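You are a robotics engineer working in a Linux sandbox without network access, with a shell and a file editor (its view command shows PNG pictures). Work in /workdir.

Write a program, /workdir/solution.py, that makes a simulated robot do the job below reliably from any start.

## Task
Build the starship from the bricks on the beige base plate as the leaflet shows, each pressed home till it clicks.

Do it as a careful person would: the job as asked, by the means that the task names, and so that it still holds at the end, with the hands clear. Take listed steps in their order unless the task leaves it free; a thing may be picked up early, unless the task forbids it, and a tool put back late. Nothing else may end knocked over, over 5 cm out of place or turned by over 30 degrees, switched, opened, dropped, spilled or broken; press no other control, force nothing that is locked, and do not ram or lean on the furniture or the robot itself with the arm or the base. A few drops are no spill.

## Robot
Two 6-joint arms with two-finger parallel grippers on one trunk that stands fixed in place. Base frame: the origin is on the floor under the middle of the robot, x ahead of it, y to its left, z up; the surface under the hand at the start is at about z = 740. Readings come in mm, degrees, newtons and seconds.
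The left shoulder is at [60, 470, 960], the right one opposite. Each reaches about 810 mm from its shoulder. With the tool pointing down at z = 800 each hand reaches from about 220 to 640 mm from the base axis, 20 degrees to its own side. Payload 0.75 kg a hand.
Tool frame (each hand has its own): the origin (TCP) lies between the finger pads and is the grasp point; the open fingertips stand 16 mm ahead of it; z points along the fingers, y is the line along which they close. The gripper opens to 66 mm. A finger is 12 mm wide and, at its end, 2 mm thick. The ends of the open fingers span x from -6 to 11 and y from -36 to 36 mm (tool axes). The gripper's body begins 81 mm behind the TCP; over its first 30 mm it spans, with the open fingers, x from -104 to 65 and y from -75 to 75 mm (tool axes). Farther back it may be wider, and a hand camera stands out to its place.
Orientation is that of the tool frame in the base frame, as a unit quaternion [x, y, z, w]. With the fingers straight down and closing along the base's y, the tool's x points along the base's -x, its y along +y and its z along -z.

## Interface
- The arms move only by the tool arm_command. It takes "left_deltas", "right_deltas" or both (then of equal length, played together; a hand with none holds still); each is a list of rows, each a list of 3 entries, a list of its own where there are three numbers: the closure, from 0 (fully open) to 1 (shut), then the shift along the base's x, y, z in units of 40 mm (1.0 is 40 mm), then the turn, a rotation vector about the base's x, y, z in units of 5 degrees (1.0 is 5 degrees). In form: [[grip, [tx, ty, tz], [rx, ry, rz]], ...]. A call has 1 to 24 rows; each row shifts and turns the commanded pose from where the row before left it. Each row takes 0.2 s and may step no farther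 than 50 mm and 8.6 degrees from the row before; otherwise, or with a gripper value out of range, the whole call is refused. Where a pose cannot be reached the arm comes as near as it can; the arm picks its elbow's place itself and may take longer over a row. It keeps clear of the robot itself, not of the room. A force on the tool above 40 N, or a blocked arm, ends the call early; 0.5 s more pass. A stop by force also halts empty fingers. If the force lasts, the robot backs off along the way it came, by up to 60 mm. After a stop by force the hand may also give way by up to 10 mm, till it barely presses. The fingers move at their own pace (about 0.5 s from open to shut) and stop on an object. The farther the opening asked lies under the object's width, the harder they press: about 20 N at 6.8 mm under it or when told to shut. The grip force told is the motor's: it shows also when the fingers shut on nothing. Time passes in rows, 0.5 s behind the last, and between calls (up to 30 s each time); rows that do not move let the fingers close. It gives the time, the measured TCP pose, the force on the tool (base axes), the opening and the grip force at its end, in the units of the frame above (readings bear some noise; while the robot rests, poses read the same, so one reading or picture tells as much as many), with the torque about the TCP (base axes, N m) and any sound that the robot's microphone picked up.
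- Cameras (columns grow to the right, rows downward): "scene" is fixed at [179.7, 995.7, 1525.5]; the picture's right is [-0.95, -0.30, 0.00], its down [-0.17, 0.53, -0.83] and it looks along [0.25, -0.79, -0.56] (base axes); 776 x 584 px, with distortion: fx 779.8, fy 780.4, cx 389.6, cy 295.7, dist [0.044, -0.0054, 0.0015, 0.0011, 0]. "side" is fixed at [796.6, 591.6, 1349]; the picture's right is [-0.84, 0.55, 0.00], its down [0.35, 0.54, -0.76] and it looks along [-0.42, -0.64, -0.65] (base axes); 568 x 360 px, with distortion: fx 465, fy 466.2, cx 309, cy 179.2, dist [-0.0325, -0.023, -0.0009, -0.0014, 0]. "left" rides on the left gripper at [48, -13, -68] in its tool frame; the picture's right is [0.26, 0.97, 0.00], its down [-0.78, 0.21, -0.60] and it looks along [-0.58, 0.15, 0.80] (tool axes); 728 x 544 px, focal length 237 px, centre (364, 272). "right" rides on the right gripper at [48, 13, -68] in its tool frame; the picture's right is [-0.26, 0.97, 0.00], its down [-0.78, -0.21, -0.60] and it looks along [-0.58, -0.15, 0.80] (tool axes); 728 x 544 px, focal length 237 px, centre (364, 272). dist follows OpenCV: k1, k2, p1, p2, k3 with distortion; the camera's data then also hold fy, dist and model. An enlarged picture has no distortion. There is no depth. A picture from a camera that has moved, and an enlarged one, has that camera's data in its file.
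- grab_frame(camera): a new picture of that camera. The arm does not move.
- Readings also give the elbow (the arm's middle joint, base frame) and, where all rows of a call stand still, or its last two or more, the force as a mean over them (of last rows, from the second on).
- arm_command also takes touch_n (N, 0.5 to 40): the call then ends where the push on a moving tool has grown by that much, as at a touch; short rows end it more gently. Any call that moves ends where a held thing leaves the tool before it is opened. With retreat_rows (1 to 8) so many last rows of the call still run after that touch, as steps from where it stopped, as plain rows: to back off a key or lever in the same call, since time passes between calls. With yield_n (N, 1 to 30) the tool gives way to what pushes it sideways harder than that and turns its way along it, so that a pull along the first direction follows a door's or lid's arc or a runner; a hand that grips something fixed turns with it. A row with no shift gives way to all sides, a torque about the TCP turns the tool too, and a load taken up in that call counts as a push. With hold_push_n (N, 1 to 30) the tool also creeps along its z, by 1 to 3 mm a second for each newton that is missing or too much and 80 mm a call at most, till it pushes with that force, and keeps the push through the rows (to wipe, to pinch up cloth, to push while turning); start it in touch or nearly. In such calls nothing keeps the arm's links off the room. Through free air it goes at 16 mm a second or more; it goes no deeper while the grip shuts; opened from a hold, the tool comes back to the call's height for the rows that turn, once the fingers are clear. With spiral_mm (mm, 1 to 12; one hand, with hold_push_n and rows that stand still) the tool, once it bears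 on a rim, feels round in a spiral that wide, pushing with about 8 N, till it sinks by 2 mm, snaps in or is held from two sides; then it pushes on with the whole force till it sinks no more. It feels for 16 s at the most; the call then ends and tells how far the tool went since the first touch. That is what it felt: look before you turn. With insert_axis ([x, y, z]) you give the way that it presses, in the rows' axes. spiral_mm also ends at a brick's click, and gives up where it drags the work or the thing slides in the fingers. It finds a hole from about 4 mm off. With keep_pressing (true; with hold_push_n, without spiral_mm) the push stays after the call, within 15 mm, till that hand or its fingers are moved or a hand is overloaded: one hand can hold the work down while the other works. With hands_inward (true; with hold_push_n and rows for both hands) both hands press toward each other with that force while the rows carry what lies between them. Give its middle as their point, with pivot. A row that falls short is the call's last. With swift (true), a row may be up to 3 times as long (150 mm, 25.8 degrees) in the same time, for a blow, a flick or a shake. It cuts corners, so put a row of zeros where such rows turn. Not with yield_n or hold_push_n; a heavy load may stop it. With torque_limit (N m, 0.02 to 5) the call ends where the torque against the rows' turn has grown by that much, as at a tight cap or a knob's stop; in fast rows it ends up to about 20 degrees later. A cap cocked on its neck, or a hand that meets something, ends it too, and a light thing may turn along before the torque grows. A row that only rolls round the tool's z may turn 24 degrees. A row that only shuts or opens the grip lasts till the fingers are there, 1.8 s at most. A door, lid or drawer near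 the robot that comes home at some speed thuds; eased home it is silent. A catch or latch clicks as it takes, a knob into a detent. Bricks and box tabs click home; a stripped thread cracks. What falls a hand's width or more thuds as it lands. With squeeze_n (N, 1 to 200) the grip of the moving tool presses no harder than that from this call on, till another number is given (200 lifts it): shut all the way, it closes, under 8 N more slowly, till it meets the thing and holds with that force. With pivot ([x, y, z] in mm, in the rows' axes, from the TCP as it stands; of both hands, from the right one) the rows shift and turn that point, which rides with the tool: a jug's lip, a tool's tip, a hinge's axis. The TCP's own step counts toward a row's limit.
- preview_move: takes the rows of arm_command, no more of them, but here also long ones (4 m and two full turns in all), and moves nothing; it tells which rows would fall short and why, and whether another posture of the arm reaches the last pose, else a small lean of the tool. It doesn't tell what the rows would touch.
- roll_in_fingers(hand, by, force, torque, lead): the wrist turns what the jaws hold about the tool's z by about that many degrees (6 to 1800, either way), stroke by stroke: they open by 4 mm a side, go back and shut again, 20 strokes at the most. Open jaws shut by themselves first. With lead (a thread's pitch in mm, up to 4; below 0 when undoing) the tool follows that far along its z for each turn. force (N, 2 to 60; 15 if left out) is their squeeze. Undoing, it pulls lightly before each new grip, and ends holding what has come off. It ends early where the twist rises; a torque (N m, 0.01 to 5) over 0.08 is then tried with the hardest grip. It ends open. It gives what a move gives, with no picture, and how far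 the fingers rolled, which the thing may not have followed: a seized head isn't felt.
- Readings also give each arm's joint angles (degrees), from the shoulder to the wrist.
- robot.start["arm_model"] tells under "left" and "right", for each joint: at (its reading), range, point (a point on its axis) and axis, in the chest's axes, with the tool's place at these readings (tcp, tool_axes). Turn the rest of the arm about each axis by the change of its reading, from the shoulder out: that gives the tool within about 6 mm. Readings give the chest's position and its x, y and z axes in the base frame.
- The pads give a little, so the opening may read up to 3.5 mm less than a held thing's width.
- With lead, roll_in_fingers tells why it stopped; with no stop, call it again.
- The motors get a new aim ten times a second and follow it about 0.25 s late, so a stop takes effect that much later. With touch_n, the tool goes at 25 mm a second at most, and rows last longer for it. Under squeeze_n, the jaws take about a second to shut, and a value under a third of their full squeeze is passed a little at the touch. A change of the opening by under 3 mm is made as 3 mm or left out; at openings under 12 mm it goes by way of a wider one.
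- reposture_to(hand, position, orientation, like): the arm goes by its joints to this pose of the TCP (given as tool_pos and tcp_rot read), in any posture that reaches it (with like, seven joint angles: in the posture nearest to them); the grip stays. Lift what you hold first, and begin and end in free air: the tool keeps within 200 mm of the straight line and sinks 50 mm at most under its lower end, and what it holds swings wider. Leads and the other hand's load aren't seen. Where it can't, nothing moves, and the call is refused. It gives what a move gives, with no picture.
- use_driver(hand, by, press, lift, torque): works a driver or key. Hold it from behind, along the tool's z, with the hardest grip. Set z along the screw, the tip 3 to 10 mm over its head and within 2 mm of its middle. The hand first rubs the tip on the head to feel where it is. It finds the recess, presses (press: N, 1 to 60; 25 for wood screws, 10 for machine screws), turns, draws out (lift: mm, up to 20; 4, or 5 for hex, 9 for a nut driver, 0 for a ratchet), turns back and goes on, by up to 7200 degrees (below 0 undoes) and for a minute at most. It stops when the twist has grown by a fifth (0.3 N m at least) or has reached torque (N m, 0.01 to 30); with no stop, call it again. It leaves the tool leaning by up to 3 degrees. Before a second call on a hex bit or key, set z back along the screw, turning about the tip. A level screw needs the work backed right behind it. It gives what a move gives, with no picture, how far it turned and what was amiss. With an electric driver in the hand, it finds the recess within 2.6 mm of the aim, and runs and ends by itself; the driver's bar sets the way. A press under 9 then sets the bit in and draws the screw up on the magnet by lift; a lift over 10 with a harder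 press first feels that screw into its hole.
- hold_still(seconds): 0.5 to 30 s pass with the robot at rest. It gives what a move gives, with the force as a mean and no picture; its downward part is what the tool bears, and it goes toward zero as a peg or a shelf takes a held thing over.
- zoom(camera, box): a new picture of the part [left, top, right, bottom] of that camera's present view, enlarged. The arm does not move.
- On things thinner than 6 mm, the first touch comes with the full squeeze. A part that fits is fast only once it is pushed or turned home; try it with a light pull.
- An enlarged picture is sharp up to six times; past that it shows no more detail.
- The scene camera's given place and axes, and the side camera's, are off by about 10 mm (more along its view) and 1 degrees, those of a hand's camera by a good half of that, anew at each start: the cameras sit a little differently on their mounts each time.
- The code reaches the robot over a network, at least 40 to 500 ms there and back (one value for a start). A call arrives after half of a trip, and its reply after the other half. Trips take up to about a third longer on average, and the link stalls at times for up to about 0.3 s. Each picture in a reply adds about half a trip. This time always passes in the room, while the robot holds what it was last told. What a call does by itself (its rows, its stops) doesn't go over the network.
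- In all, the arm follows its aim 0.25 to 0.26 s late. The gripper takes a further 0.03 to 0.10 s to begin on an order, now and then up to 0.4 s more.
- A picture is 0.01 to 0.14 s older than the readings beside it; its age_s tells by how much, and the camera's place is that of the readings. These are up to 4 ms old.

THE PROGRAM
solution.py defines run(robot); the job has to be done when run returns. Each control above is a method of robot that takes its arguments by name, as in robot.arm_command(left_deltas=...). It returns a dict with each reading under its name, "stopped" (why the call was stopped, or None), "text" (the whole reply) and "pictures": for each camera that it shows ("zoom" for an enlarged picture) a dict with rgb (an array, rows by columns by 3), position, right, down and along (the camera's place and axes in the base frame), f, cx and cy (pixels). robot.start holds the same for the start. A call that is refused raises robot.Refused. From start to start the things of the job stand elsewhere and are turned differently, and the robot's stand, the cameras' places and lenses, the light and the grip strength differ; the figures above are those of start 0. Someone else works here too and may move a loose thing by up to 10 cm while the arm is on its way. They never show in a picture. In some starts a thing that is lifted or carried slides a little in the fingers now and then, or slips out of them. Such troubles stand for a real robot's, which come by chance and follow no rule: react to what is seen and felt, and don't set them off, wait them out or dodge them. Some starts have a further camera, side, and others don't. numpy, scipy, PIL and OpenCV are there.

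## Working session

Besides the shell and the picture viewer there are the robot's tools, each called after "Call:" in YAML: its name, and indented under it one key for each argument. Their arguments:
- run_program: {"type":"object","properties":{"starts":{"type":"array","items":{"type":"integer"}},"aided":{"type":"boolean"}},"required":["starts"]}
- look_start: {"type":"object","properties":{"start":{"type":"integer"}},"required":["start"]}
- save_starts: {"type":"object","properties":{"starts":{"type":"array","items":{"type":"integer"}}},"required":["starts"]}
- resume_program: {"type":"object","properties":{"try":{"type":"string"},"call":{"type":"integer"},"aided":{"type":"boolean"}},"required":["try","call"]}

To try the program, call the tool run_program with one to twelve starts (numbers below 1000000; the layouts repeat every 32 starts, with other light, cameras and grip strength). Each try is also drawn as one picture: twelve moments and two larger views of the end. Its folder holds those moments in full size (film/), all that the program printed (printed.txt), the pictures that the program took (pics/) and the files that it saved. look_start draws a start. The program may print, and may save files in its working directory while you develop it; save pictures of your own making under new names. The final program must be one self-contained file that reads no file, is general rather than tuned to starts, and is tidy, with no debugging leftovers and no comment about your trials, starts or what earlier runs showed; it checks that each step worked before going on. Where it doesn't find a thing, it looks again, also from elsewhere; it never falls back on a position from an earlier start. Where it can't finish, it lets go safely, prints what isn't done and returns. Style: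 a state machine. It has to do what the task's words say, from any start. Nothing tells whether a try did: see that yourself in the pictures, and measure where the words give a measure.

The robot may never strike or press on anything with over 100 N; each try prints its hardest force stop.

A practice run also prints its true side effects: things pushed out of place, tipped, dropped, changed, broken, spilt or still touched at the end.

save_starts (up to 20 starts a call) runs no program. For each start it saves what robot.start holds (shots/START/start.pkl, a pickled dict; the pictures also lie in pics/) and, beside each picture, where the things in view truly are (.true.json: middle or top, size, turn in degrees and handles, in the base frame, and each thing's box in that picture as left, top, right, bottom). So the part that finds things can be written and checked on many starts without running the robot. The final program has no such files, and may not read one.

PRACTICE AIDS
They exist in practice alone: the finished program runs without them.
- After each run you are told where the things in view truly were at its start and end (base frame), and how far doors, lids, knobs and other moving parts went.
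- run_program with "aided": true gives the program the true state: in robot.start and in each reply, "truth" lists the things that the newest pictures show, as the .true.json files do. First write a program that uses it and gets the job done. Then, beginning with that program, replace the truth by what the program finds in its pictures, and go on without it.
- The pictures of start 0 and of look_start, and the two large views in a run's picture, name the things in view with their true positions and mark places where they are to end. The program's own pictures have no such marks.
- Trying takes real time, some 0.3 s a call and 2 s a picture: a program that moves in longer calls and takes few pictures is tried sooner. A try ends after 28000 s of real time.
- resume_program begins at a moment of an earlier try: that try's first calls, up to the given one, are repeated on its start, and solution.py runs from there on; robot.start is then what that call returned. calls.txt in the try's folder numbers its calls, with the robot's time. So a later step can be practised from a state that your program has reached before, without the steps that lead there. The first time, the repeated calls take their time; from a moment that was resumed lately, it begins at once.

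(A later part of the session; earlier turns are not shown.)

Call:
run_program:
  starts: [0,6,13]
  aided: true

```text
start 0: the program ran to its end; ended at 529 s after 407 calls; force stops 1, the hardest at 40 N; side effects: none; picture: runs/015_start0/film.png
truly, at the start (base frame, mm): beige base plate middle [450.0, 104.0, 751.0], turned 63.0 degrees; dark grey two-by-four brick middle [354.0, -260.0, 755.0], turned -74.0 degrees; dark grey two-by-four brick middle [499.0, -225.0, 755.0], turned 4.0 degrees; white two-by-three sloped brick middle [582.0, -1.0, 755.0], turned -33.0 degrees; white two-by-four brick middle [325.0, 52.0, 751.0], turned 133.0 degrees; white two-by-four brick middle [303.0, -51.0, 746.0], turned 133.0 degrees; red two-by-two sloped brick middle [432.0, 213.0, 755.0], turned 6.0 degrees; red two-by-two sloped brick middle [335.0, -333.0, 746.0], turned 66.0 degrees; grey two-by-six brick middle [548.0, -109.0, 755.0], turned -44.0 degrees; grey two-by-six brick middle [483.0, 220.0, 755.0], turned 87.0 degrees; black two-by-two brick middle [427.0, 271.0, 755.0], turned -90.0 degrees; white two-by-three brick middle [283.0, -154.0, 746.0], turned 157.0 degrees; white two-by-two sloped brick middle [472.0, -32.0, 755.0], turned 172.0 degrees; black round brick middle [468.0, -151.0, 755.0], turned 102.0 degrees; black round brick middle [458.0, 268.0, 755.0], turned 19.0 degrees; red two-by-four brick middle [304.0, 151.0, 746.0], turned -113.0 degrees
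truly, at the end (base frame, mm): beige base plate middle [420.0, 81.0, 751.0], turned 60.0 degrees; dark grey two-by-four brick middle [354.0, -263.0, 754.0], turned -73.0 degrees; dark grey two-by-four brick middle [499.0, -225.0, 755.0], turned 4.0 degrees; white two-by-three sloped brick middle [582.0, -1.0, 755.0], turned -33.0 degrees; white two-by-four brick middle [325.0, 52.0, 751.0], turned 133.0 degrees; white two-by-four brick middle [424.0, 41.0, 759.0], turned 147.0 degrees; red two-by-two sloped brick middle [442.0, 68.0, 759.0], turned -33.0 degrees; red two-by-two sloped brick middle [335.0, -333.0, 746.0], turned 66.0 degrees; grey two-by-six brick middle [548.0, -109.0, 755.0], turned -44.0 degrees; grey two-by-six brick middle [483.0, 220.0, 755.0], turned 87.0 degrees; black two-by-two brick middle [457.0, 97.0, 758.0], turned -120.0 degrees; white two-by-three brick middle [283.0, -154.0, 746.0], turned 157.0 degrees; white two-by-two sloped brick middle [472.0, -32.0, 755.0], turned 172.0 degrees; black round brick middle [468.0, -151.0, 755.0], turned 102.0 degrees; black round brick middle [381.0, 65.0, 759.0], turned 150.0 degrees; red two-by-four brick middle [399.0, 93.0, 758.0], turned -30.0 degrees

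start 6: the program ran to its end; ended at 486 s after 349 calls; force stops 1, the hardest at 40 N; side effects: none; picture: runs/015_start6/film.png
truly, at the start (base frame, mm): beige base plate middle [462.0, -41.0, 751.0], turned -88.0 degrees; dark grey two-by-four brick middle [351.0, 30.0, 755.0], turned 168.0 degrees; dark grey two-by-four brick middle [304.0, -25.0, 746.0], turned 137.0 degrees; white two-by-three sloped brick middle [282.0, -96.0, 746.0], turned -95.0 degrees; white two-by-four brick middle [429.0, -128.0, 755.0], turned 148.0 degrees; white two-by-four brick middle [577.0, -314.0, 755.0], turned 68.0 degrees; red two-by-two sloped brick middle [429.0, 124.0, 755.0], turned -92.0 degrees; red two-by-two sloped brick middle [569.0, -98.0, 755.0], turned 144.0 degrees; grey two-by-six brick middle [500.0, -217.0, 755.0], turned 46.0 degrees; grey two-by-six brick middle [488.0, 145.0, 755.0], turned 2.0 degrees; black two-by-two brick middle [427.0, 171.0, 755.0], turned -90.0 degrees; white two-by-three brick middle [425.0, -338.0, 755.0], turned -131.0 degrees; white two-by-two sloped brick middle [297.0, 237.0, 746.0], turned -52.0 degrees; black round brick middle [446.0, -421.0, 746.0], turned 35.0 degrees; black round brick middle [480.0, 188.0, 755.0], turned 95.0 degrees; red two-by-four brick middle [515.0, 318.0, 746.0], turned -69.0 degrees
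truly, at the end (base frame, mm): beige base plate middle [661.0, 17.0, 751.0], turned -97.0 degrees; dark grey two-by-four brick middle [649.0, -14.0, 758.0], turned 173.0 degrees; dark grey two-by-four brick middle [304.0, -25.0, 746.0], turned 137.0 degrees; white two-by-three sloped brick middle [657.0, 17.0, 758.0], turned 173.0 degrees; white two-by-four brick middle [536.0, -58.0, 755.0], turned -174.0 degrees; white two-by-four brick middle [661.0, -270.0, 755.0], turned 64.0 degrees; red two-by-two sloped brick middle [538.0, 175.0, 755.0], turned -96.0 degrees; red two-by-two sloped brick middle [666.0, -56.0, 755.0], turned 141.0 degrees; grey two-by-six brick middle [590.0, -169.0, 755.0], turned 43.0 degrees; grey two-by-six brick middle [598.0, 193.0, 755.0], turned -1.0 degrees; black two-by-two brick middle [538.0, 223.0, 755.0], turned -93.0 degrees; white two-by-three brick middle [484.0, 56.0, 755.0], turned -93.0 degrees; white two-by-two sloped brick middle [297.0, 237.0, 746.0], turned -52.0 degrees; black round brick middle [446.0, -421.0, 746.0], turned 35.0 degrees; black round brick middle [592.0, 237.0, 755.0], turned 92.0 degrees; red two-by-four brick middle [526.0, 343.0, 746.0], turned -12.0 degrees

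start 13: the program ran to its end; ended at 631 s after 425 calls; force stops 0; side effects: none; picture: runs/015_start13/film.png
truly, at the start (base frame, mm): beige base plate middle [467.0, -60.0, 751.0], turned -102.0 degrees; dark grey two-by-four brick middle [340.0, -38.0, 755.0], turned -11.0 degrees; dark grey two-by-four brick middle [636.0, 65.0, 746.0], turned 90.0 degrees; white two-by-three sloped brick middle [287.0, -265.0, 746.0], turned -47.0 degrees; white two-by-four brick middle [530.0, -251.0, 755.0], turned 87.0 degrees; white two-by-four brick middle [585.0, -178.0, 755.0], turned 82.0 degrees; red two-by-two sloped brick middle [429.0, 124.0, 755.0], turned -92.0 degrees; red two-by-two sloped brick middle [281.0, -216.0, 746.0], turned -19.0 degrees; grey two-by-six brick middle [303.0, -119.0, 746.0], turned -85.0 degrees; grey two-by-six brick middle [483.0, 120.0, 755.0], turned 87.0 degrees; black two-by-two brick middle [427.0, 171.0, 755.0], turned -90.0 degrees; white two-by-three brick middle [533.0, -307.0, 755.0], turned -31.0 degrees; white two-by-two sloped brick middle [517.0, 160.0, 755.0], turned -99.0 degrees; black round brick middle [324.0, -386.0, 746.0], turned -85.0 degrees; black round brick middle [480.0, 188.0, 755.0], turned 95.0 degrees; red two-by-four brick middle [554.0, 40.0, 755.0], turned -175.0 degrees
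truly, at the end (base frame, mm): beige base plate middle [498.0, -38.0, 751.0], turned -102.0 degrees; dark grey two-by-four brick middle [537.0, -21.0, 760.0], turned 78.0 degrees; dark grey two-by-four brick middle [636.0, 65.0, 746.0], turned 90.0 degrees; white two-by-three sloped brick middle [518.0, 0.0, 760.0], turned 81.0 degrees; white two-by-four brick middle [472.0, -21.0, 760.0], turned 79.0 degrees; white two-by-four brick middle [585.0, -178.0, 755.0], turned 82.0 degrees; red two-by-two sloped brick middle [429.0, 124.0, 755.0], turned -92.0 degrees; red two-by-two sloped brick middle [529.0, -66.0, 760.0], turned 79.0 degrees; grey two-by-six brick middle [303.0, -119.0, 746.0], turned -85.0 degrees; grey two-by-six brick middle [483.0, 120.0, 755.0], turned 87.0 degrees; black two-by-two brick middle [427.0, 172.0, 755.0], turned -90.0 degrees; white two-by-three brick middle [498.0, -65.0, 760.0], turned 80.0 degrees; white two-by-two sloped brick middle [517.0, 160.0, 755.0], turned -99.0 degrees; black round brick middle [324.0, -386.0, 746.0], turned -85.0 degrees; black round brick middle [481.0, 188.0, 755.0], turned 95.0 degrees; red two-by-four brick middle [554.0, 40.0, 755.0], turned -175.0 degrees
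```

```bash
cd /workdir; for d in runs/015_*; do echo == $d; grep  "LAND\|brick\|push\|click\|after\|gripped" $d/log.txt | cut -c1-150 | sed 's/  */ /g' ; done
```

```text
== runs/015_start0
[47] brick white two-by-four brick share 0.91 0.93 [ 3.11 -5.36 -0.88] tilt 0.5 t 0.1
[53] gripped F [-1.7, 1.7, 0.1] M [-0.16, -0.11, 0.02] w 14.8 19.9 t 67.5
[63] LAND 0.83 0.77 slip 0.1 pl [ 3.35 -0.04] off [-0.77 0.4 2.03] rot [0.03 0.37 0.1 ] Fz 4.8
[72] LAND 0.83 0.58 slip 0.0 pl [ 2.33 -0.69] off [ 0.56 -0.25 1.12] rot [-1.27 -0.73 0.13] Fz 3.3
[81] LAND 0.82 0.86 slip 0.0 pl [-0.17 -0.28] off [ 1.53 -0.64 3.32] rot [ 0.7 -1.17 0.03] Fz 1.8
[90] LAND 0.85 0.86 slip 0.1 pl [0.15 0.22] off [ 0.39 -0.29 1.72] rot [-0.03 -0.25 0.02] Fz 5.0
[99] LAND 0.82 0.85 slip 0.0 pl [ 0.05 -0.06] off [0.84 0.16 1.55] rot [0.36 0.51 0.06] Fz 6.7
[108] LAND 0.83 0.87 slip 0.0 pl [0.15 0.22] off [-0.49 -1.52 1.75] rot [-0.03 -0.45 0.2 ] Fz 3.4
[117] LAND 0.82 0.87 slip 0.0 pl [1.12 0.08] off [-1.44 -1.38 1.61] rot [0.02 0.06 0.13] Fz 7.2
[121] after 0.90 0.20 [-4.42 -1.17 8.94 0.51 3.24 0.2 ]
[125] brick red two-by-two sloped brick share 0.77 0.76 [ 5.69 -4.53 -0.07] tilt 3.2 t 0.1
[129] gripped F [4.7, -2.7, 0.7] M [0.14, 0.12, -0.05] w 14.8 20.0 t 162.9
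[139] LAND 0.72 0.73 slip 0.1 pl [-0.12 -0.2 ] off [ 2.27 -0.94 2.28] rot [ 2.33 -3.39 1.19] Fz 3.2
[148] LAND 0.73 0.70 slip 0.1 pl [ 1.23 -0.61] off [-1.25 1.73 1.85] rot [-0.09 0.69 0.43] Fz 5.0
[157] LAND 0.72 0.72 slip 0.1 pl [ 0.3 -0.08] off [0.38 0.31 1.85] rot [-0.73 -0.66 -0.11] Fz 7.2
[166] LAND 0.75 0.73 slip 0.1 pl [0.06 0.35] off [ 2.39 -2.37 1.81] rot [-0.25 0.54 -0.12] Fz 1.4
[175] LAND 0.74 0.71 slip 0.2 pl [0.45 0.03] off [-0.07 0.8 1.65] rot [-0.69 -0.49 -0. ] Fz 9.6
[184] LAND 0.74 0.71 slip 0.0 pl [-0.03 -0.21] off [0.87 0.48 1.75] rot [-0.34 0.35 -0.04] Fz 1.3
[193] LAND 0.74 0.73 slip 0.2 pl [ 0.47 -0.02] off [ 1.05 -0.89 1.86] rot [-0.74 -1.44 0.22] Fz 5.9
[197] after 0.75 0.77 [ 1.45 -1.78 2.13 0.6 -2.57 0.13]
[201] brick black two-by-two brick share 0.91 0.93 [ 7.01 -3.43 -1.98] tilt 0.2 t 0.1
[211] gripped F [-2.1, 1.2, 0.1] M [-0.11, -0.11, 0.0] w 14.8 19.9 t 267.6
[221] LAND 0.77 0.72 slip 0.0 pl [ 0.35 -0.22] off [1.49 0.69 1.2 ] rot [-1.32 -0.02 0.12] Fz 9.1
[230] LAND 0.73 0.72 slip 0.0 pl [0.67 0.21] off [0.29 0.15 0.38] rot [-0.61 -1.28 0.05] Fz 10.6
[239] LAND 0.75 0.69 slip 0.0 pl [ 1.12 -2.58] off [0.42 0.2 0.19] rot [-1.83 -5.7 -0.08] Fz 6.2
[248] LAND 0.73 0.72 slip 0.0 pl [ 3.15 -0.24] off [0.28 0.12 0.38] rot [-1.46 0.46 0.06] Fz 3.1
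[250] push10 0.79 0.73 slip 0.0 pl [-0.13 0.01] off [0.25 0.14 0.36] rot [-1.43 0.83 0. ] Fz 8.0
[252] push14 0.77 0.72 slip 0.0 pl [0.33 0. ] off [ 0.24 0.12 -0.18] rot [-1.22 0.95 0.04] Fz 10.6
[254] push18 0.72 0.71 slip 0.1 pl [-0.06 0.05] off [ 0.21 0.09 -0.15] rot [-1.45 0.97 -0.06] Fz 14.8
[255] reply {'heard': 'click'}
[256] push22 0.73 0.72 slip 0.6 pl [-0.01 0.08] off [ 0.15 0.02 -0.38] rot [-0.75 -0.17 -0.23] Fz 19.2
[260] after 0.81 0.77 [ 0.02 0.04 -0.37 -0.14 -0.41 -0.09]
[264] brick black round brick share 0.77 0.79 [ 5.92 -5.87 -1.39] tilt 0.1 t 0.1
[268] gripped F [1.9, -2.3, -0.7] M [0.0, -0.01, -0.03] w 14.4 20.4 t 349.8
[278] LAND 0.67 0.68 slip 0.1 pl [ 1.12 -0.82] off [-0.54 0.42 0.26] rot [0.36 1.18 0.05] Fz 3.8
[287] LAND 0.66 0.69 slip 0.1 pl [ 2.12 -0.45] off [-3.4 0.67 0.81] rot [-0.09 0.69 0.54] Fz 4.3
[296] LAND 0.65 0.69 slip 0.3 pl [ 0.87 -0.15] off [-1.15 0.07 0.83] rot [0.08 1.36 0.7 ] Fz 3.0
[305] LAND 0.63 0.69 slip 0.1 pl [ 1.32 -0.1 ] off [-0.97 -1. 0.7 ] rot [-0.3 0.32 -0.06] Fz 7.8
[314] LAND 0.65 0.68 slip 0.1 pl [ 0.4 -0.01] off [-1.88 -0.48 0.68] rot [-0.07 -0.09 0.12] Fz 5.5
[323] LAND 0.65 0.69 slip 0.2 pl [ 0.06 -0.01] off [ 0.51 -1.03 0.81] rot [-0.12 0.6 0.43] Fz 6.7
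[332] LAND 0.64 0.67 slip 0.1 pl [-0.03 0.01] off [-1.39 -0.69 0.73] rot [-0.35 0.31 0.35] Fz 6.5
[336] after 0.75 0.79 [-2.24 -1.19 -0.08 6.56 -6.44 -0.2 ]
[340] brick red two-by-four brick share 0.92 0.96 [ 3.49 -5.84 -1.16] tilt 0.2 t 0.1
[344] gripped F [1.3, -2.9, 0.2] M [0.19, 0.07, 0.0] w 14.8 20.0 t 451.5
[354] LAND 0.80 0.70 slip 0.0 pl [ 0.23 -0.11] off [-1.86 -0.04 1.4 ] rot [-0.57 -0.37 -0.01] Fz 6.8
[363] LAND 0.78 0.71 slip 0.0 pl [-0.08 0.36] off [ 2.75 -0.76 1.5 ] rot [-0.11 -0.47 0.11] Fz 4.5
[372] LAND 0.77 0.71 slip 0.1 pl [0.72 0.02] off [ 0.48 -0.58 1.51] rot [-0.13 -0.19 -0.27] Fz 7.0
[381] LAND 0.79 0.71 slip 0.1 pl [ 0.21 -0.11] off [ 0.88 -0.42 1.53] rot [-0.16 -0.13 -0.11] Fz 10.1
[390] LAND 0.79 0.72 slip 0.1 pl [2.55 0.07] off [0.11 0. 1.21] rot [-0.2 0.65 0.08] Fz 5.6
[392] push10 0.77 0.71 slip 0.1 pl [0.41 0.04] off [0.13 0.06 0.93] rot [-0.27 0.55 0.03] Fz 13.0
[394] push14 0.78 0.70 slip 0.0 pl [-0.05 0.05] off [0.13 0.05 0.95] rot [-0.33 0.53 0.06] Fz 13.7
[396] push18 0.77 0.70 slip 0.0 pl [-0.13 -0.11] off [0.13 0.06 0.86] rot [-0.3 0.26 -0. ] Fz 17.4
[398] push22 0.79 0.71 slip 0.2 pl [0.03 0.03] off [0.13 0.06 0.83] rot [-0.43 0.19 0.05] Fz 19.3
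[400] push26 0.77 0.71 slip 0.5 pl [0.14 0.15] off [0.14 0.07 0.38] rot [-0.74 -0.13 0.09] Fz 22.5
[401] reply {'stopped': 'stopped in row 3 (left hand): the force on the tool passed its limit at 40 N (the readings are from after the stop); the c
[402] push30 0.77 0.71 slip 0.2 pl [-0.27 -0.2 ] off [ 0.13 0.06 -0.27] rot [-0.39 0.03 0.11] Fz 0.6
[406] after 0.85 0.76 [ 0.07 0.07 -0.28 -0.31 -0.06 -0.01]
== runs/015_start13
[47] brick dark grey two-by-four brick share 0.80 0.84 [-1.1 4.18 -2.7 ] tilt 1.0 t 0.1
[50] gripped F [-2.9, -5.3, 0.9] M [0.0, -0.01, 0.01] w 14.9 21.1 t 65.9
[60] LAND 0.65 0.75 slip 0.0 pl [0.27 0.12] off [ 1.98 -1.67 1.27] rot [ 0.07 0.32 -0.43] Fz 6.3
[69] LAND 0.62 0.75 slip 0.1 pl [ 0.12 -0.14] off [ 2.64 -1.1 1.27] rot [ 0.21 0.73 -0.03] Fz 1.8
[78] LAND 0.64 0.75 slip 0.1 pl [ 0.86 -0.53] off [ 1.19 -1.09 1.25] rot [0.54 0.46 0.36] Fz 2.5
[87] LAND 0.64 0.74 slip 0.0 pl [ 0.83 -0.21] off [ 2.42 -1.33 1.25] rot [0.23 0.18 0.05] Fz 6.8
[96] LAND 0.62 0.75 slip 0.0 pl [ 1.52 -0.12] off [ 1.68 -1.14 1.86] rot [-0.92 -1.47 -0.27] Fz 6.6
[105] LAND 0.65 0.74 slip 0.1 pl [ 0.54 -0.53] off [ 3.41 -1.68 1.59] rot [-0.47 -0.58 -0.25] Fz 8.1
[114] LAND 0.65 0.75 slip 0.1 pl [1.24 0.06] off [ 2.02 -1.04 1.75] rot [-0.46 -1.1 0.01] Fz 5.8
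[118] after 0.77 0.82 [ 1.36 -2.59 0.7 0.37 -0.3 0.28]
[122] brick white two-by-three sloped brick share 0.66 0.63 [-0.18 4.62 -0.19] tilt 2.5 t 0.1
[125] gripped F [-0.6, 0.7, 4.4] M [-0.05, 0.04, -0.07] w 14.9 20.9 t 168.6
[135] LAND 0.55 0.67 slip 0.2 pl [ 3.92 -0.01] off [ 1.29 -0.85 5.36] rot [-0.67 -1.28 0.12] Fz 6.8
[144] LAND 0.58 0.65 slip 0.2 pl [ 1.08 -0.01] off [1.98 0.24 5.45] rot [-1.22 -1.35 -0.52] Fz 8.4
[153] LAND 0.60 0.66 slip 0.2 pl [2.02 0.2 ] off [ 2.64 -0.97 5.31] rot [-0.63 -1.38 -0.23] Fz 11.2
[162] LAND 0.56 0.66 slip 1.1 pl [ 1.77 -0.06] off [ 5.51 -0.09 5.48] rot [-0.29 -1.18 0.63] Fz 8.3
[171] LAND 0.61 0.23 slip 1.4 pl [ 5.96 -0.83] off [ 1.34 1.19 11.01] rot [ 0.51 -0.42 2.18] Fz 14.4
[180] LAND 0.69 0.23 slip 0.1 pl [ 3.54 -0.14] off [ 1.3 1. 10.34] rot [-0.06 -2.31 1.93] Fz 11.3
[189] LAND 0.69 0.24 slip 2.7 pl [4.01 0.13] off [ 3.82 -1.2 9.82] rot [ 0.14 -2.14 0.74] Fz 12.0
[193] after 0.21 0.26 [ 3.22 -2.93 12.51 -2.19 -2.84 0.65]
[197] brick white two-by-four brick share 0.90 0.95 [ 3.61 7.59 -1.12] tilt 0.3 t 0.1
[201] gripped F [-0.3, -1.0, 0.0] M [-0.02, 0.11, -0.04] w 14.9 21.2 t 285.8
[211] LAND 0.72 0.16 slip 0.3 pl [10.99 0.77] off [-4.29 -2.68 1.27] rot [ 1.98 -0.34 -4.45] Fz 8.3
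[220] LAND 0.71 0.24 slip 0.4 pl [4.66 6.16] off [-0.85 -2.35 1.11] rot [-3.1 -3.44 3.21] Fz 6.7
[229] LAND 0.73 0.20 slip 0.1 pl [-6.1 3.68] off [10.14 -5. -1.16] rot [-2.21 2.92 4.27] Fz 8.4
[238] LAND 0.75 0.63 slip 0.1 pl [-0.16 -0.01] off [ 7.29 -1.98 3.45] rot [ 1.72 -2.78 0.35] Fz 0.9
[247] LAND 0.73 0.63 slip 0.1 pl [ 0.35 -0.06] off [ 2.99 -0.89 1.95] rot [ 0.02 -0.25 -0.04] Fz 7.5
[256] LAND 0.70 0.60 slip 0.1 pl [ 0.64 -0.16] off [ 1.93 -0.73 2.49] rot [-0.96 -1.34 0.09] Fz 8.1
[265] LAND 0.70 0.62 slip 0.2 pl [ 0.78 -0.24] off [ 1.96 -1.44 2.32] rot [-0.64 -0.88 -0.01] Fz 6.6
[269] after 0.48 0.34 [-8.31 -1.95 2.79 -1.17 6.54 0.58]
[273] brick red two-by-two sloped brick share 0.76 0.79 [ 1.96 3.97 -2.64] tilt 3.8 t 0.1
[277] gripped F [-1.7, -2.0, 1.5] M [0.0, -0.03, 0.04] w 15.2 21.1 t 404.6
[287] LAND 0.59 0.71 slip 0.1 pl [-0.27 -0.1 ] off [ 7.03 -1.6 1.88] rot [ 1.08 -6.71 0.49] Fz 5.8
[296] LAND 0.65 0.74 slip 1.9 pl [ 0.6 -0.16] off [ 3.67 -1.6 0.89] rot [-0.65 -0.81 -0.03] Fz 8.2
[305] LAND 0.64 0.74 slip 0.1 pl [ 0.1 -0.17] off [ 1.85 -1.11 0.87] rot [-0.93 -0.26 -0.47] Fz 4.7
[314] LAND 0.66 0.74 slip 0.0 pl [-0.3 0.2] off [ 2.84 -2.07 1.56] rot [-0.46 -0.16 -0.16] Fz 1.1
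[323] LAND 0.57 0.76 slip 0.0 pl [-0.07 -0.14] off [-10.17 4.1 16.2 ] rot [0.56 0.57 0.75] Fz 0.8
[334] LAND 0.70 0.79 slip 0.9 pl [ 2.02 -0.2 ] off [-15.92 9.66 23.38] rot [2.08 4.77 0.91] Fz -2.4
[343] LAND 0.66 0.74 slip 0.0 pl [-0.27 0.17] off [ 2.06 -1.88 2.59] rot [-0.71 -0.09 -0.03] Fz 1.4
[347] after 0.63 0.67 [ 3.54 -3.78 0.29 0.77 -2.84 0.49]
[351] brick white two-by-three brick share 0.88 0.95 [ 1.28 6.48 -0.65] tilt 0.4 t 0.1
[356] gripped F [-1.4, -0.4, 1.8] M [-0.01, 0.08, -0.05] w 14.9 20.9 t 514.4
[366] LAND 0.74 0.27 slip 0.0 pl [ 3.1 -0.12] off [ 0.32 -0.62 -2.75] rot [ 3.94 7.95 -0.14] Fz 3.6
[375] LAND 0.70 0.22 slip 0.2 pl [-1.78 1.18] off [ 4.13 -2.54 -4.1 ] rot [-1.55 -0.23 2.71] Fz 1.8
[384] LAND 0.74 0.23 slip 0.2 pl [ 1.99 -0.7 ] off [ 0.65 -1.42 1.39] rot [-2.85 2.22 -1.53] Fz 1.5
[393] LAND 0.76 0.22 slip 0.0 pl [-1.02 -0. ] off [ 3.56 -2.02 -1.37] rot [-4.53 1.78 -2.3 ] Fz 1.6
[402] LAND 0.74 0.20 slip 0.2 pl [ 0.12 -0.04] off [ 2.05 -0.28 -4.48] rot [-3.05 1.49 -3.01] Fz 0.8
[411] LAND 0.77 0.19 slip 0.0 pl [0.85 1.11] off [ 1.76 -2.67 7.57] rot [ 0.87 -3.97 0.39] Fz 1.7
[420] LAND 0.76 0.22 slip 0.2 pl [-0.16 0.42] off [ 2.19 -1.66 1.77] rot [ 0.77 -0.33 -1.22] Fz 1.5
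[424] after 0.22 0.21 [ 0.05 -4.14 -4.7 -1.1 4.39 0.35]
== runs/015_start6
[47] brick dark grey two-by-four brick share 0.76 0.76 [ 6.47 -2.22 -0.59] tilt 1.4 t 0.1
[51] gripped F [0.1, -0.8, -0.9] M [0.12, -0.11, 0.02] w 14.8 33.5 t 58.3
[61] LAND 0.78 0.81 slip 0.1 pl [-0.28 0.22] off [ 1.16 -1.05 2. ] rot [ 1.98 0.5 -0.13] Fz 2.0
[70] LAND 0.75 0.79 slip 0.0 pl [ 0.68 -0.04] off [0.64 0.26 1.8 ] rot [ 0.67 -0.41 0.38] Fz 9.2
[79] LAND 0.74 0.80 slip 0.1 pl [ 2.92 -0.6 ] off [-2.61 0.95 1.41] rot [-0.41 0.44 -0.08] Fz 4.4
[88] LAND 0.79 0.80 slip 0.0 pl [-0.34 -0. ] off [ 2.81 -1.04 1.86] rot [ 0.4 -0.22 -0.02] Fz 5.6
[97] LAND 0.76 0.80 slip 0.0 pl [0.21 0.01] off [-0.33 -0.68 1.61] rot [ 0.56 -0.04 0.19] Fz 6.4
[106] LAND 0.75 0.79 slip 0.1 pl [ 0.31 -0.58] off [ 0.17 -0.11 1.16] rot [ 0.76 -0.85 -0.03] Fz 9.6
[108] push10 0.76 0.79 slip 0.0 pl [-0.08 -0.07] off [ 0.13 -0.1 1.07] rot [ 0.87 -0.95 -0.03] Fz 8.1
[110] push14 0.77 0.80 slip 0.0 pl [-0. -0.] off [ 0.11 -0.09 1.08] rot [ 0.87 -0.86 -0.06] Fz 12.5
[112] push18 0.78 0.80 slip 0.0 pl [-0.18 -0.1 ] off [ 0.13 -0.1 0.87] rot [ 1.1 -0.86 -0.06] Fz 16.3
[114] push22 0.75 0.79 slip 0.0 pl [0.24 0.08] off [ 0.12 -0.08 0.73] rot [ 1.17 -0.92 -0.07] Fz 19.8
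[116] push26 0.76 0.79 slip 0.1 pl [-0.22 -0.23] off [ 0.12 -0.07 0.31] rot [ 1.22 -0.64 -0.07] Fz 22.8
[117] reply {'heard': 'click'}
[118] push30 0.76 0.79 slip 0.2 pl [0.04 0.19] off [ 0.15 -0.18 -0.2 ] rot [ 0.53 0.34 -0.02] Fz 27.9
[122] after 0.81 0.66 [ 0.08 0.05 -0.74 0.22 1.89 -0.17]
[126] brick white two-by-three sloped brick share 0.70 0.73 [ 4.16 -1.91 -1.49] tilt 4.1 t 0.1
[133] gripped F [1.7, 3.5, -0.6] M [-0.14, 0.03, 0.08] w 14.4 32.4 t 149.0
[143] LAND 0.63 0.77 slip 0.0 pl [ 1.32 -0.11] off [-0.07 0.54 1.59] rot [-1.02 -0.06 -0.27] Fz 3.9
[152] LAND 0.65 0.78 slip 0.0 pl [ 0.25 -0.18] off [ 1.66 -0.41 1.74] rot [-1.03 -0.31 -0.65] Fz 6.0
[161] LAND 0.65 0.77 slip 0.1 pl [-0.06 0.3 ] off [ 2.96 -0.56 2.01] rot [ 0.08 -1. -0.51] Fz 1.5
[170] LAND 0.65 0.78 slip 0.1 pl [ 0.59 -0.41] off [ 0.06 -0.09 1.21] rot [ 0.52 -1.09 -0.44] Fz 6.6
[172] push10 0.65 0.77 slip 0.0 pl [-0.06 -0.07] off [ 0.08 -0.11 0.96] rot [ 0.66 -1.11 -0.43] Fz 8.3
[174] push14 0.66 0.78 slip 0.1 pl [0.24 0.18] off [ 0.03 -0.08 0.3 ] rot [ 0.49 -0.72 -0.65] Fz 12.9
[176] push18 0.65 0.77 slip 0.0 pl [-0.03 -0.1 ] off [ 0.05 -0.11 0.25] rot [ 0.46 -0.76 -0.68] Fz 16.0
[178] push22 0.66 0.78 slip 0.1 pl [-0.32 -0.14] off [ 0.03 -0.12 0.23] rot [ 0.6 -0.75 -0.73] Fz 20.1
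[180] push26 0.68 0.77 slip 0.2 pl [-0.08 -0.05] off [ 0.05 -0.09 -0.06] rot [ 0.13 0.16 -0.55] Fz 22.8
[181] reply {'heard': 'click'}
[182] push30 0.64 0.77 slip 2.9 pl [ 0.21 -0.01] off [-0.61 1.11 1.25] rot [ 1.17 -0.85 1.47] Fz 28.3
[186] after 0.74 0.81 [ 0.05 -0. -0.2 -1.01 -0.43 -0.4 ]
[190] brick white two-by-four brick share 0.87 0.86 [ 6.21 -3.83 -2.03] tilt 0.3 t 0.1
[194] gripped F [1.2, 1.5, -0.3] M [-0.18, 0.04, -0.01] w 14.4 32.5 t 215.3
[204] LAND 0.83 0.79 slip 0.1 pl [-0.03 -0.37] off [ 0.07 -0.04 1.27] rot [ 0.15 0.06 -0.01] Fz 5.5
[213] LAND 0.82 0.79 slip 0.0 pl [0.93 0.1 ] off [ 0.07 -0.01 1.23] rot [ 0.07 0.08 -0.03] Fz 2.4
[222] LAND 0.83 0.80 slip 0.1 pl [-0.73 -1.42] off [-0.01 0.02 1.3 ] rot [ 0.02 0.09 -0.01] Fz 2.8
[231] LAND 0.82 0.24 slip 0.1 pl [-0.8 -9.12] off [ -1.87 11.16 -23.16] rot [ 7.87 10.81 -2.27] Fz -0.6
[240] LAND 0.86 0.25 slip 0.1 pl [-13.51 2.06] off [10.22 12.01 4.37] rot [16.64 0.87 18.76] Fz -2.6
[249] LAND 0.83 0.12 slip 0.0 pl [0.38 0.5 ] off [-0.28 -7.94 2.93] rot [-6.33 6.34 -6.85] Fz -1.8
[258] LAND 0.80 0.12 slip 0.1 pl [-10.55 -12.65] off [ 10.81 8.43 -13.6 ] rot [-3.58 7.07 -6.31] Fz -2.4
[262] after 0.05 0.11 [ 18.92 24.54 -12.65 1.24 0.96 -1.53]
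[266] brick white two-by-three brick share 0.90 0.97 [ 3.72 -3.17 -1.66] tilt 0.4 t 0.1
[272] gripped F [-1.1, -0.3, 2.2] M [0.0, -0.01, -0.01] w 14.4 32.9 t 333.7
[282] LAND 0.81 0.17 slip 0.0 pl [5.64 0.53] off [-12.07 -8.01 3.59] rot [ 9.27 -9.16 0.28] Fz 1.5
[291] LAND 0.83 0.17 slip 0.1 pl [15.8 7.42] off [-17.97 -13.42 -5.88] rot [5.56 4.28 3.44] Fz 0.6
[300] LAND 0.83 0.10 slip 0.0 pl [ 1.08 -3.06] off [-9.55 -2.85 16.44] rot [11.55 -3.99 6.13] Fz 0.9
[309] LAND 0.77 0.20 slip 0.1 pl [-23.57 -3.74] off [ 17.99 -4.95 -26.16] rot [18.28 -3.59 15.71] Fz 2.6
[323] LAND 0.57 0.10 slip 0.3 pl [ 3.77 -16.22] off [-6.08 12.8 -6.5 ] rot [23.87 -0.84 21.02] Fz 2.1
[325] reply {'stopped': 'stopped in row 3 (right hand): the force on the tool passed its limit at 40 N (the readings are from after the stop); the 
[334] LAND 0.48 0.23 slip 1.2 pl [ 18.74 -12.59] off [-19.08 13.2 -14.59] rot [ 14.13 -10.8 21.1 ] Fz -0.4
[344] LAND 0.56 0.18 slip 0.7 pl [ 8.94 -24.63] off [-10.49 26.1 -17.64] rot [17.28 -6.52 34.38] Fz -3.8
[348] after 0.00 0.00 [-32.94 2.91 1.73 17.28 -6.52 34.38]
```

```bash
cd /workdir; for s in 6 13 0; do echo == $s; grep  "LAND\|brick\|miss\|hover\| top " runs/015_start$s/log.txt | head -26 | cut -c1-150 | sed 's/  */ /g' ; done
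```

```text
== 6
[47] brick dark grey two-by-four brick share 0.76 0.76 [ 6.47 -2.22 -0.59] tilt 1.4 t 0.1
[58] miss [-1.99 -0.61 -4.45] [-2.03 -1.56 -7.27] [-2.37 -0.5 -9.09] rot [-0.44 0.43 -0.01] [-1.66 1.54 -0.3 ]
[59] hover 0.82 0.85 slip 0.1 pl [-0.03 -0.23] off [ 2.53 1.44 15.84] rot [ 1.84 0.57 -0.32] Fz 1.4
[61] LAND 0.78 0.81 slip 0.1 pl [-0.28 0.22] off [ 1.16 -1.05 2. ] rot [ 1.98 0.5 -0.13] Fz 2.0
[64] top 0.81 0.87 slip 0.1 pl [ 0.41 -0.15] off [-0.95 7.37 33.36] rot [ 0.11 0.07 -0.14] Fz -2.7
[67] miss [-0.23 0.08 0.38] [-2.22 0.37 -2.53] [0.36 0.32 0.19] rot [-0.03 0.06 -0.01] [-0.31 0.24 -0.05]
[68] hover 0.79 0.81 slip 0.1 pl [-0.44 0.13] off [-0.07 1.04 6.45] rot [ 0.17 -0.31 0.18] Fz 2.7
[70] LAND 0.75 0.79 slip 0.0 pl [ 0.68 -0.04] off [0.64 0.26 1.8 ] rot [ 0.67 -0.41 0.38] Fz 9.2
[73] top 0.81 0.85 slip 0.2 pl [ 0.17 -0.41] off [-1.39 7.33 32.47] rot [-0.5 0.32 0.13] Fz -3.3
[76] miss [-0.39 -0.02 0.49] [1.23 0.18 0.61] [ 3.27 -0.34 2.54] rot [ 0.02 0.04 -0.06] [ 0.52 -0.55 0.25]
[77] hover 0.77 0.79 slip 0.2 pl [-0.14 0.06] off [-3.09 1.15 4.06] rot [-0.66 0.49 -0.15] Fz 1.3
[79] LAND 0.74 0.80 slip 0.1 pl [ 2.92 -0.6 ] off [-2.61 0.95 1.41] rot [-0.41 0.44 -0.08] Fz 4.4
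[82] top 0.82 0.87 slip 0.3 pl [ 0.4 -0.08] off [-1.43 7.88 34.01] rot [ 0.24 0.2 -0.12] Fz -3.3
[85] miss [ 1.94 -1.04 2.27] [-0.18 1.43 -0.31] [-1.76 -0.69 -1.8 ] rot [ 0.35 -0.41 -0.02] [ 0.14 -0.19 0.13]
[86] hover 0.80 0.82 slip 0.0 pl [-0.13 -0.01] off [1.99 1.67 8.93] rot [-0.21 0.15 -0.07] Fz 1.9
[88] LAND 0.79 0.80 slip 0.0 pl [-0.34 -0. ] off [ 2.81 -1.04 1.86] rot [ 0.4 -0.22 -0.02] Fz 5.6
[91] top 0.82 0.86 slip 0.0 pl [ 0.54 -0. ] off [ 2.14 7.34 37.06] rot [ 0.32 -0.55 -0.1 ] Fz -2.7
[94] miss [-0.43 -0.73 0.38] [-0.31 0.79 -1.6 ] [-0.73 -0.12 -0.49] rot [-0.18 -0.1 0. ] [-0.25 -0.04 -0.07]
[95] hover 0.80 0.81 slip 0.0 pl [-0.26 -0.25] off [0.74 1.41 7.44] rot [0.39 0.16 0.04] Fz 2.8
[97] LAND 0.76 0.80 slip 0.0 pl [0.21 0.01] off [-0.33 -0.68 1.61] rot [ 0.56 -0.04 0.19] Fz 6.4
[100] top 0.80 0.86 slip 0.1 pl [ 0.36 -0.05] off [-0.25 7.6 34.15] rot [0.3 0.16 0.01] Fz -4.2
[103] miss [-2.26 0.48 -2.03] [-1.73 -0.82 -2.23] [-0.65 0.12 0.29] rot [-0.36 0.43 -0.08] [-0.59 0.62 -0.06]
[104] hover 0.80 0.82 slip 0.1 pl [-0.04 0.25] off [0.33 1.21 6.56] rot [ 0.57 -0.6 0.12] Fz 1.5
[106] LAND 0.75 0.79 slip 0.1 pl [ 0.31 -0.58] off [ 0.17 -0.11 1.16] rot [ 0.76 -0.85 -0.03] Fz 9.6
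[126] brick white two-by-three sloped brick share 0.70 0.73 [ 4.16 -1.91 -1.49] tilt 4.1 t 0.1
[140] miss [ 1.03 -0.42 1.26] [ 1.21 -0.28 -0.02] [ 0.59 0.05 -0.11] rot [ 0.15 0.18 -0.11] [ 0.35 -0.08 -0.02]
== 13
[47] brick dark grey two-by-four brick share 0.80 0.84 [-1.1 4.18 -2.7 ] tilt 1.0 t 0.1
[57] miss [ 0.05 -0.42 -0.4 ] [-0.04 -0.84 -0.2 ] [0.29 1.05 0.61] rot [-0.01 -0.21 -0.19] [ 0.18 -0.16 0.05]
[58] hover 0.66 0.75 slip 0.2 pl [0.05 0.18] off [ 1.52 -1.31 5.97] rot [ 0.13 0.42 -0.37] Fz 1.3
[60] LAND 0.65 0.75 slip 0.0 pl [0.27 0.12] off [ 1.98 -1.67 1.27] rot [ 0.07 0.32 -0.43] Fz 6.3
[63] top 0.63 0.82 slip 0.0 pl [ 0.01 -0.13] off [-1.98 8.02 28.61] rot [ 0.54 0.46 -0.13] Fz -4.0
[66] miss [1.95 0.71 2.65] [2.66 0.28 2.48] [-0.23 -0.44 -0.51] rot [ 0.15 -0.18 0.25] [ 0.51 -0.29 0.15]
[67] hover 0.65 0.74 slip 0.0 pl [0.02 0.09] off [2.29 0.62 7.26] rot [ 0.26 0.61 -0.17] Fz 1.1
[69] LAND 0.62 0.75 slip 0.1 pl [ 0.12 -0.14] off [ 2.64 -1.1 1.27] rot [ 0.21 0.73 -0.03] Fz 1.8
[72] top 0.68 0.83 slip 0.0 pl [0.39 0.2 ] off [ 0.18 7.89 31.19] rot [-0.05 0.2 0.22] Fz -3.6
[75] miss [ 1. -0.98 -0.26] [ 2.52 -0.59 3. ] [0.77 0.18 1.79] rot [-0.14 0.03 -0.18] [ 0.24 -0.38 -0.13]
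[76] hover 0.68 0.75 slip 0.0 pl [-0.36 0.06] off [ 1.37 -0.08 5.11] rot [0.43 0.45 0.21] Fz 1.8
[78] LAND 0.64 0.75 slip 0.1 pl [ 0.86 -0.53] off [ 1.19 -1.09 1.25] rot [0.54 0.46 0.36] Fz 2.5
[81] top 0.66 0.82 slip 0.1 pl [0.11 0.08] off [-2.21 7.18 28.99] rot [0.09 0.62 0.16] Fz -2.3
[84] miss [ 5.66 -0.75 5.88] [-1.95 -0.32 0.03] [-2.56 -0.33 -4.71] rot [ 0.84 -0.79 -0.16] [ 0.28 -0.09 -0.26]
[85] hover 0.64 0.75 slip 0.0 pl [-0.02 0.18] off [ 4.56 0.47 11.23] rot [0.2 0.33 0.25] Fz 2.8
[87] LAND 0.64 0.74 slip 0.0 pl [ 0.83 -0.21] off [ 2.42 -1.33 1.25] rot [0.23 0.18 0.05] Fz 6.8
[90] top 0.67 0.82 slip 0.0 pl [0.11 0. ] off [ 1.45 7.3 30.23] rot [-0.2 0.15 0.33] Fz -2.7
[93] miss [-0.4 -0.09 -3.98] [ -3.89 -0.19 -12.69] [-0.97 -0.13 -1.9 ] rot [-0.01 0.42 -0.03] [-1.11 1.31 0.16]
[94] hover 0.63 0.76 slip 0.0 pl [-0.13 -0.15] off [3.05 0.34 8.36] rot [-1.02 -1.18 -0.22] Fz 1.5
[96] LAND 0.62 0.75 slip 0.0 pl [ 1.52 -0.12] off [ 1.68 -1.14 1.86] rot [-0.92 -1.47 -0.27] Fz 6.6
[99] top 0.70 0.83 slip 0.1 pl [ 0.11 -0.26] off [-1.21 7.74 24.67] rot [-0.02 0.53 0.18] Fz -3.4
[102] miss [ 0.71 -0.7 -1.78] [-2.47 0.35 -8.56] [-2.17 -0.12 -2.58] rot [ 0.11 0.33 -0.18] [-0.85 1. 0.09]
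[103] hover 0.65 0.76 slip 0.0 pl [-0.16 0.31] off [4.3 0.07 8.96] rot [-0.77 -0.95 -0.06] Fz 2.1
[105] LAND 0.65 0.74 slip 0.1 pl [ 0.54 -0.53] off [ 3.41 -1.68 1.59] rot [-0.47 -0.58 -0.25] Fz 8.1
[108] top 0.67 0.81 slip 0.0 pl [0.33 0.19] off [-0.77 7.32 23.33] rot [0.23 0.76 0.06] Fz -3.4
[111] miss [-0.09 -0.04 0.7 ] [-3.17 0.27 -9.97] [-0.38 0.4 -0.86] rot [-0.27 -0.2 -0.01] [-0.89 0.64 0.03]
== 0
[47] brick white two-by-four brick share 0.91 0.93 [ 3.11 -5.36 -0.88] tilt 0.5 t 0.1
[60] miss [ 1.08 -0.05 5.29] [0.98 0.02 0.31] [ 1.52 0.11 -0.48] rot [ 0.01 -0.16 -0.21] [-0.26 -0.43 -0.17]
[61] hover 0.83 0.87 slip 0.0 pl [ 0.21 -0.24] off [-1.8 1. 7.23] rot [0.32 0.47 0.12] Fz 1.1
[63] LAND 0.83 0.77 slip 0.1 pl [ 3.35 -0.04] off [-0.77 0.4 2.03] rot [0.03 0.37 0.1 ] Fz 4.8
[66] top 0.85 0.88 slip 0.0 pl [ 0.16 -0.55] off [-0.56 7.31 28.68] rot [0.08 0.09 0.05] Fz -2.2
[69] miss [ 0.56 -0.48 2.08] [ 0.87 -0.5 1. ] [1.7 0.36 1.72] rot [ 0.17 -0.15 -0.14] [-0.18 -0.49 -0.01]
[70] hover 0.85 0.86 slip 0.0 pl [-0.25 0.28] off [-1.38 0.37 4.89] rot [0.25 0.73 0.06] Fz 2.4
[72] LAND 0.83 0.58 slip 0.0 pl [ 2.33 -0.69] off [ 0.56 -0.25 1.12] rot [-1.27 -0.73 0.13] Fz 3.3
[75] top 0.85 0.68 slip 0.0 pl [ 0.47 -0.06] off [-0.3 6.35 28.23] rot [-0.28 1.1 -0.06] Fz -2.7
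[78] miss [0.99 1.09 4.44] [-0.51 -1.08 -5.58] [-2.22 0.14 -7.76] rot [-0.19 -0.3 0.11] [ 0.73 0.6 -0. ]
[79] hover 0.82 0.85 slip 0.0 pl [-0.08 0.11] off [ 2.44 0.35 14.67] rot [ 0.87 -0.82 0.02] Fz 1.6
[81] LAND 0.82 0.86 slip 0.0 pl [-0.17 -0.28] off [ 1.53 -0.64 3.32] rot [ 0.7 -1.17 0.03] Fz 1.8
[84] top 0.84 0.88 slip 0.0 pl [0.01 0.45] off [-2. 7.46 30.77] rot [-0.16 -0.1 -0.06] Fz -2.9
[87] miss [-0.34 -0.84 -1.51] [-0.52 0.08 -1.42] [ 0.49 -0.49 1.1 ] rot [0.22 0.23 0.03] [0.12 0.16 0.09]
[88] hover 0.82 0.87 slip 1.1 pl [ 0.03 -0.45] off [-0.79 1.56 4.7 ] rot [ 0.03 -0. 0.08] Fz 1.4
[90] LAND 0.85 0.86 slip 0.1 pl [0.15 0.22] off [ 0.39 -0.29 1.72] rot [-0.03 -0.25 0.02] Fz 5.0
[93] top 0.84 0.88 slip 0.0 pl [-0.35 -0.04] off [ 1.69 6.66 33.54] rot [-0.46 -0.35 -0.01] Fz -2.6
[96] miss [2.91 0.69 6.04] [-0.17 -0.73 0.56] [-1.15 -0.52 -4.36] rot [-0.32 -0.37 -0.04] [-0.25 -0.19 -0. ]
[97] hover 0.85 0.86 slip 0.0 pl [ 0.4 -0.12] off [ 1.01 1.63 10.91] rot [0.38 0.41 0.06] Fz 1.7
[99] LAND 0.82 0.85 slip 0.0 pl [ 0.05 -0.06] off [0.84 0.16 1.55] rot [0.36 0.51 0.06] Fz 6.7
[102] top 0.83 0.88 slip 0.0 pl [-0.13 0.21] off [-0.41 7.15 30.48] rot [-0.14 0.07 0.11] Fz -3.1
[105] miss [-3.15 -0.97 -1.79] [0.82 0.16 2.44] [-0.53 0.02 -4.09] rot [ 0.73 0.64 -0.12] [ 0.68 0.64 -0.13]
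[106] hover 0.83 0.86 slip 0.0 pl [ 0.17 -0.41] off [ 0.25 1.16 10.99] rot [-0.47 -0.86 0.09] Fz 1.2
[108] LAND 0.83 0.87 slip 0.0 pl [0.15 0.22] off [-0.49 -1.52 1.75] rot [-0.03 -0.45 0.2 ] Fz 3.4
[111] top 0.84 0.88 slip 0.1 pl [0.01 0.14] off [ 1.36 7.39 32.4 ] rot [-0.48 -0.44 0.15] Fz -2.6
[114] miss [-0.78 -0.67 -0.1 ] [-1.62 -0.97 -3.12] [ 0.28 0.67 -0.8 ] rot [ 0.22 -0.01 -0.1 ] [ 0.25 0.14 -0.02]
```

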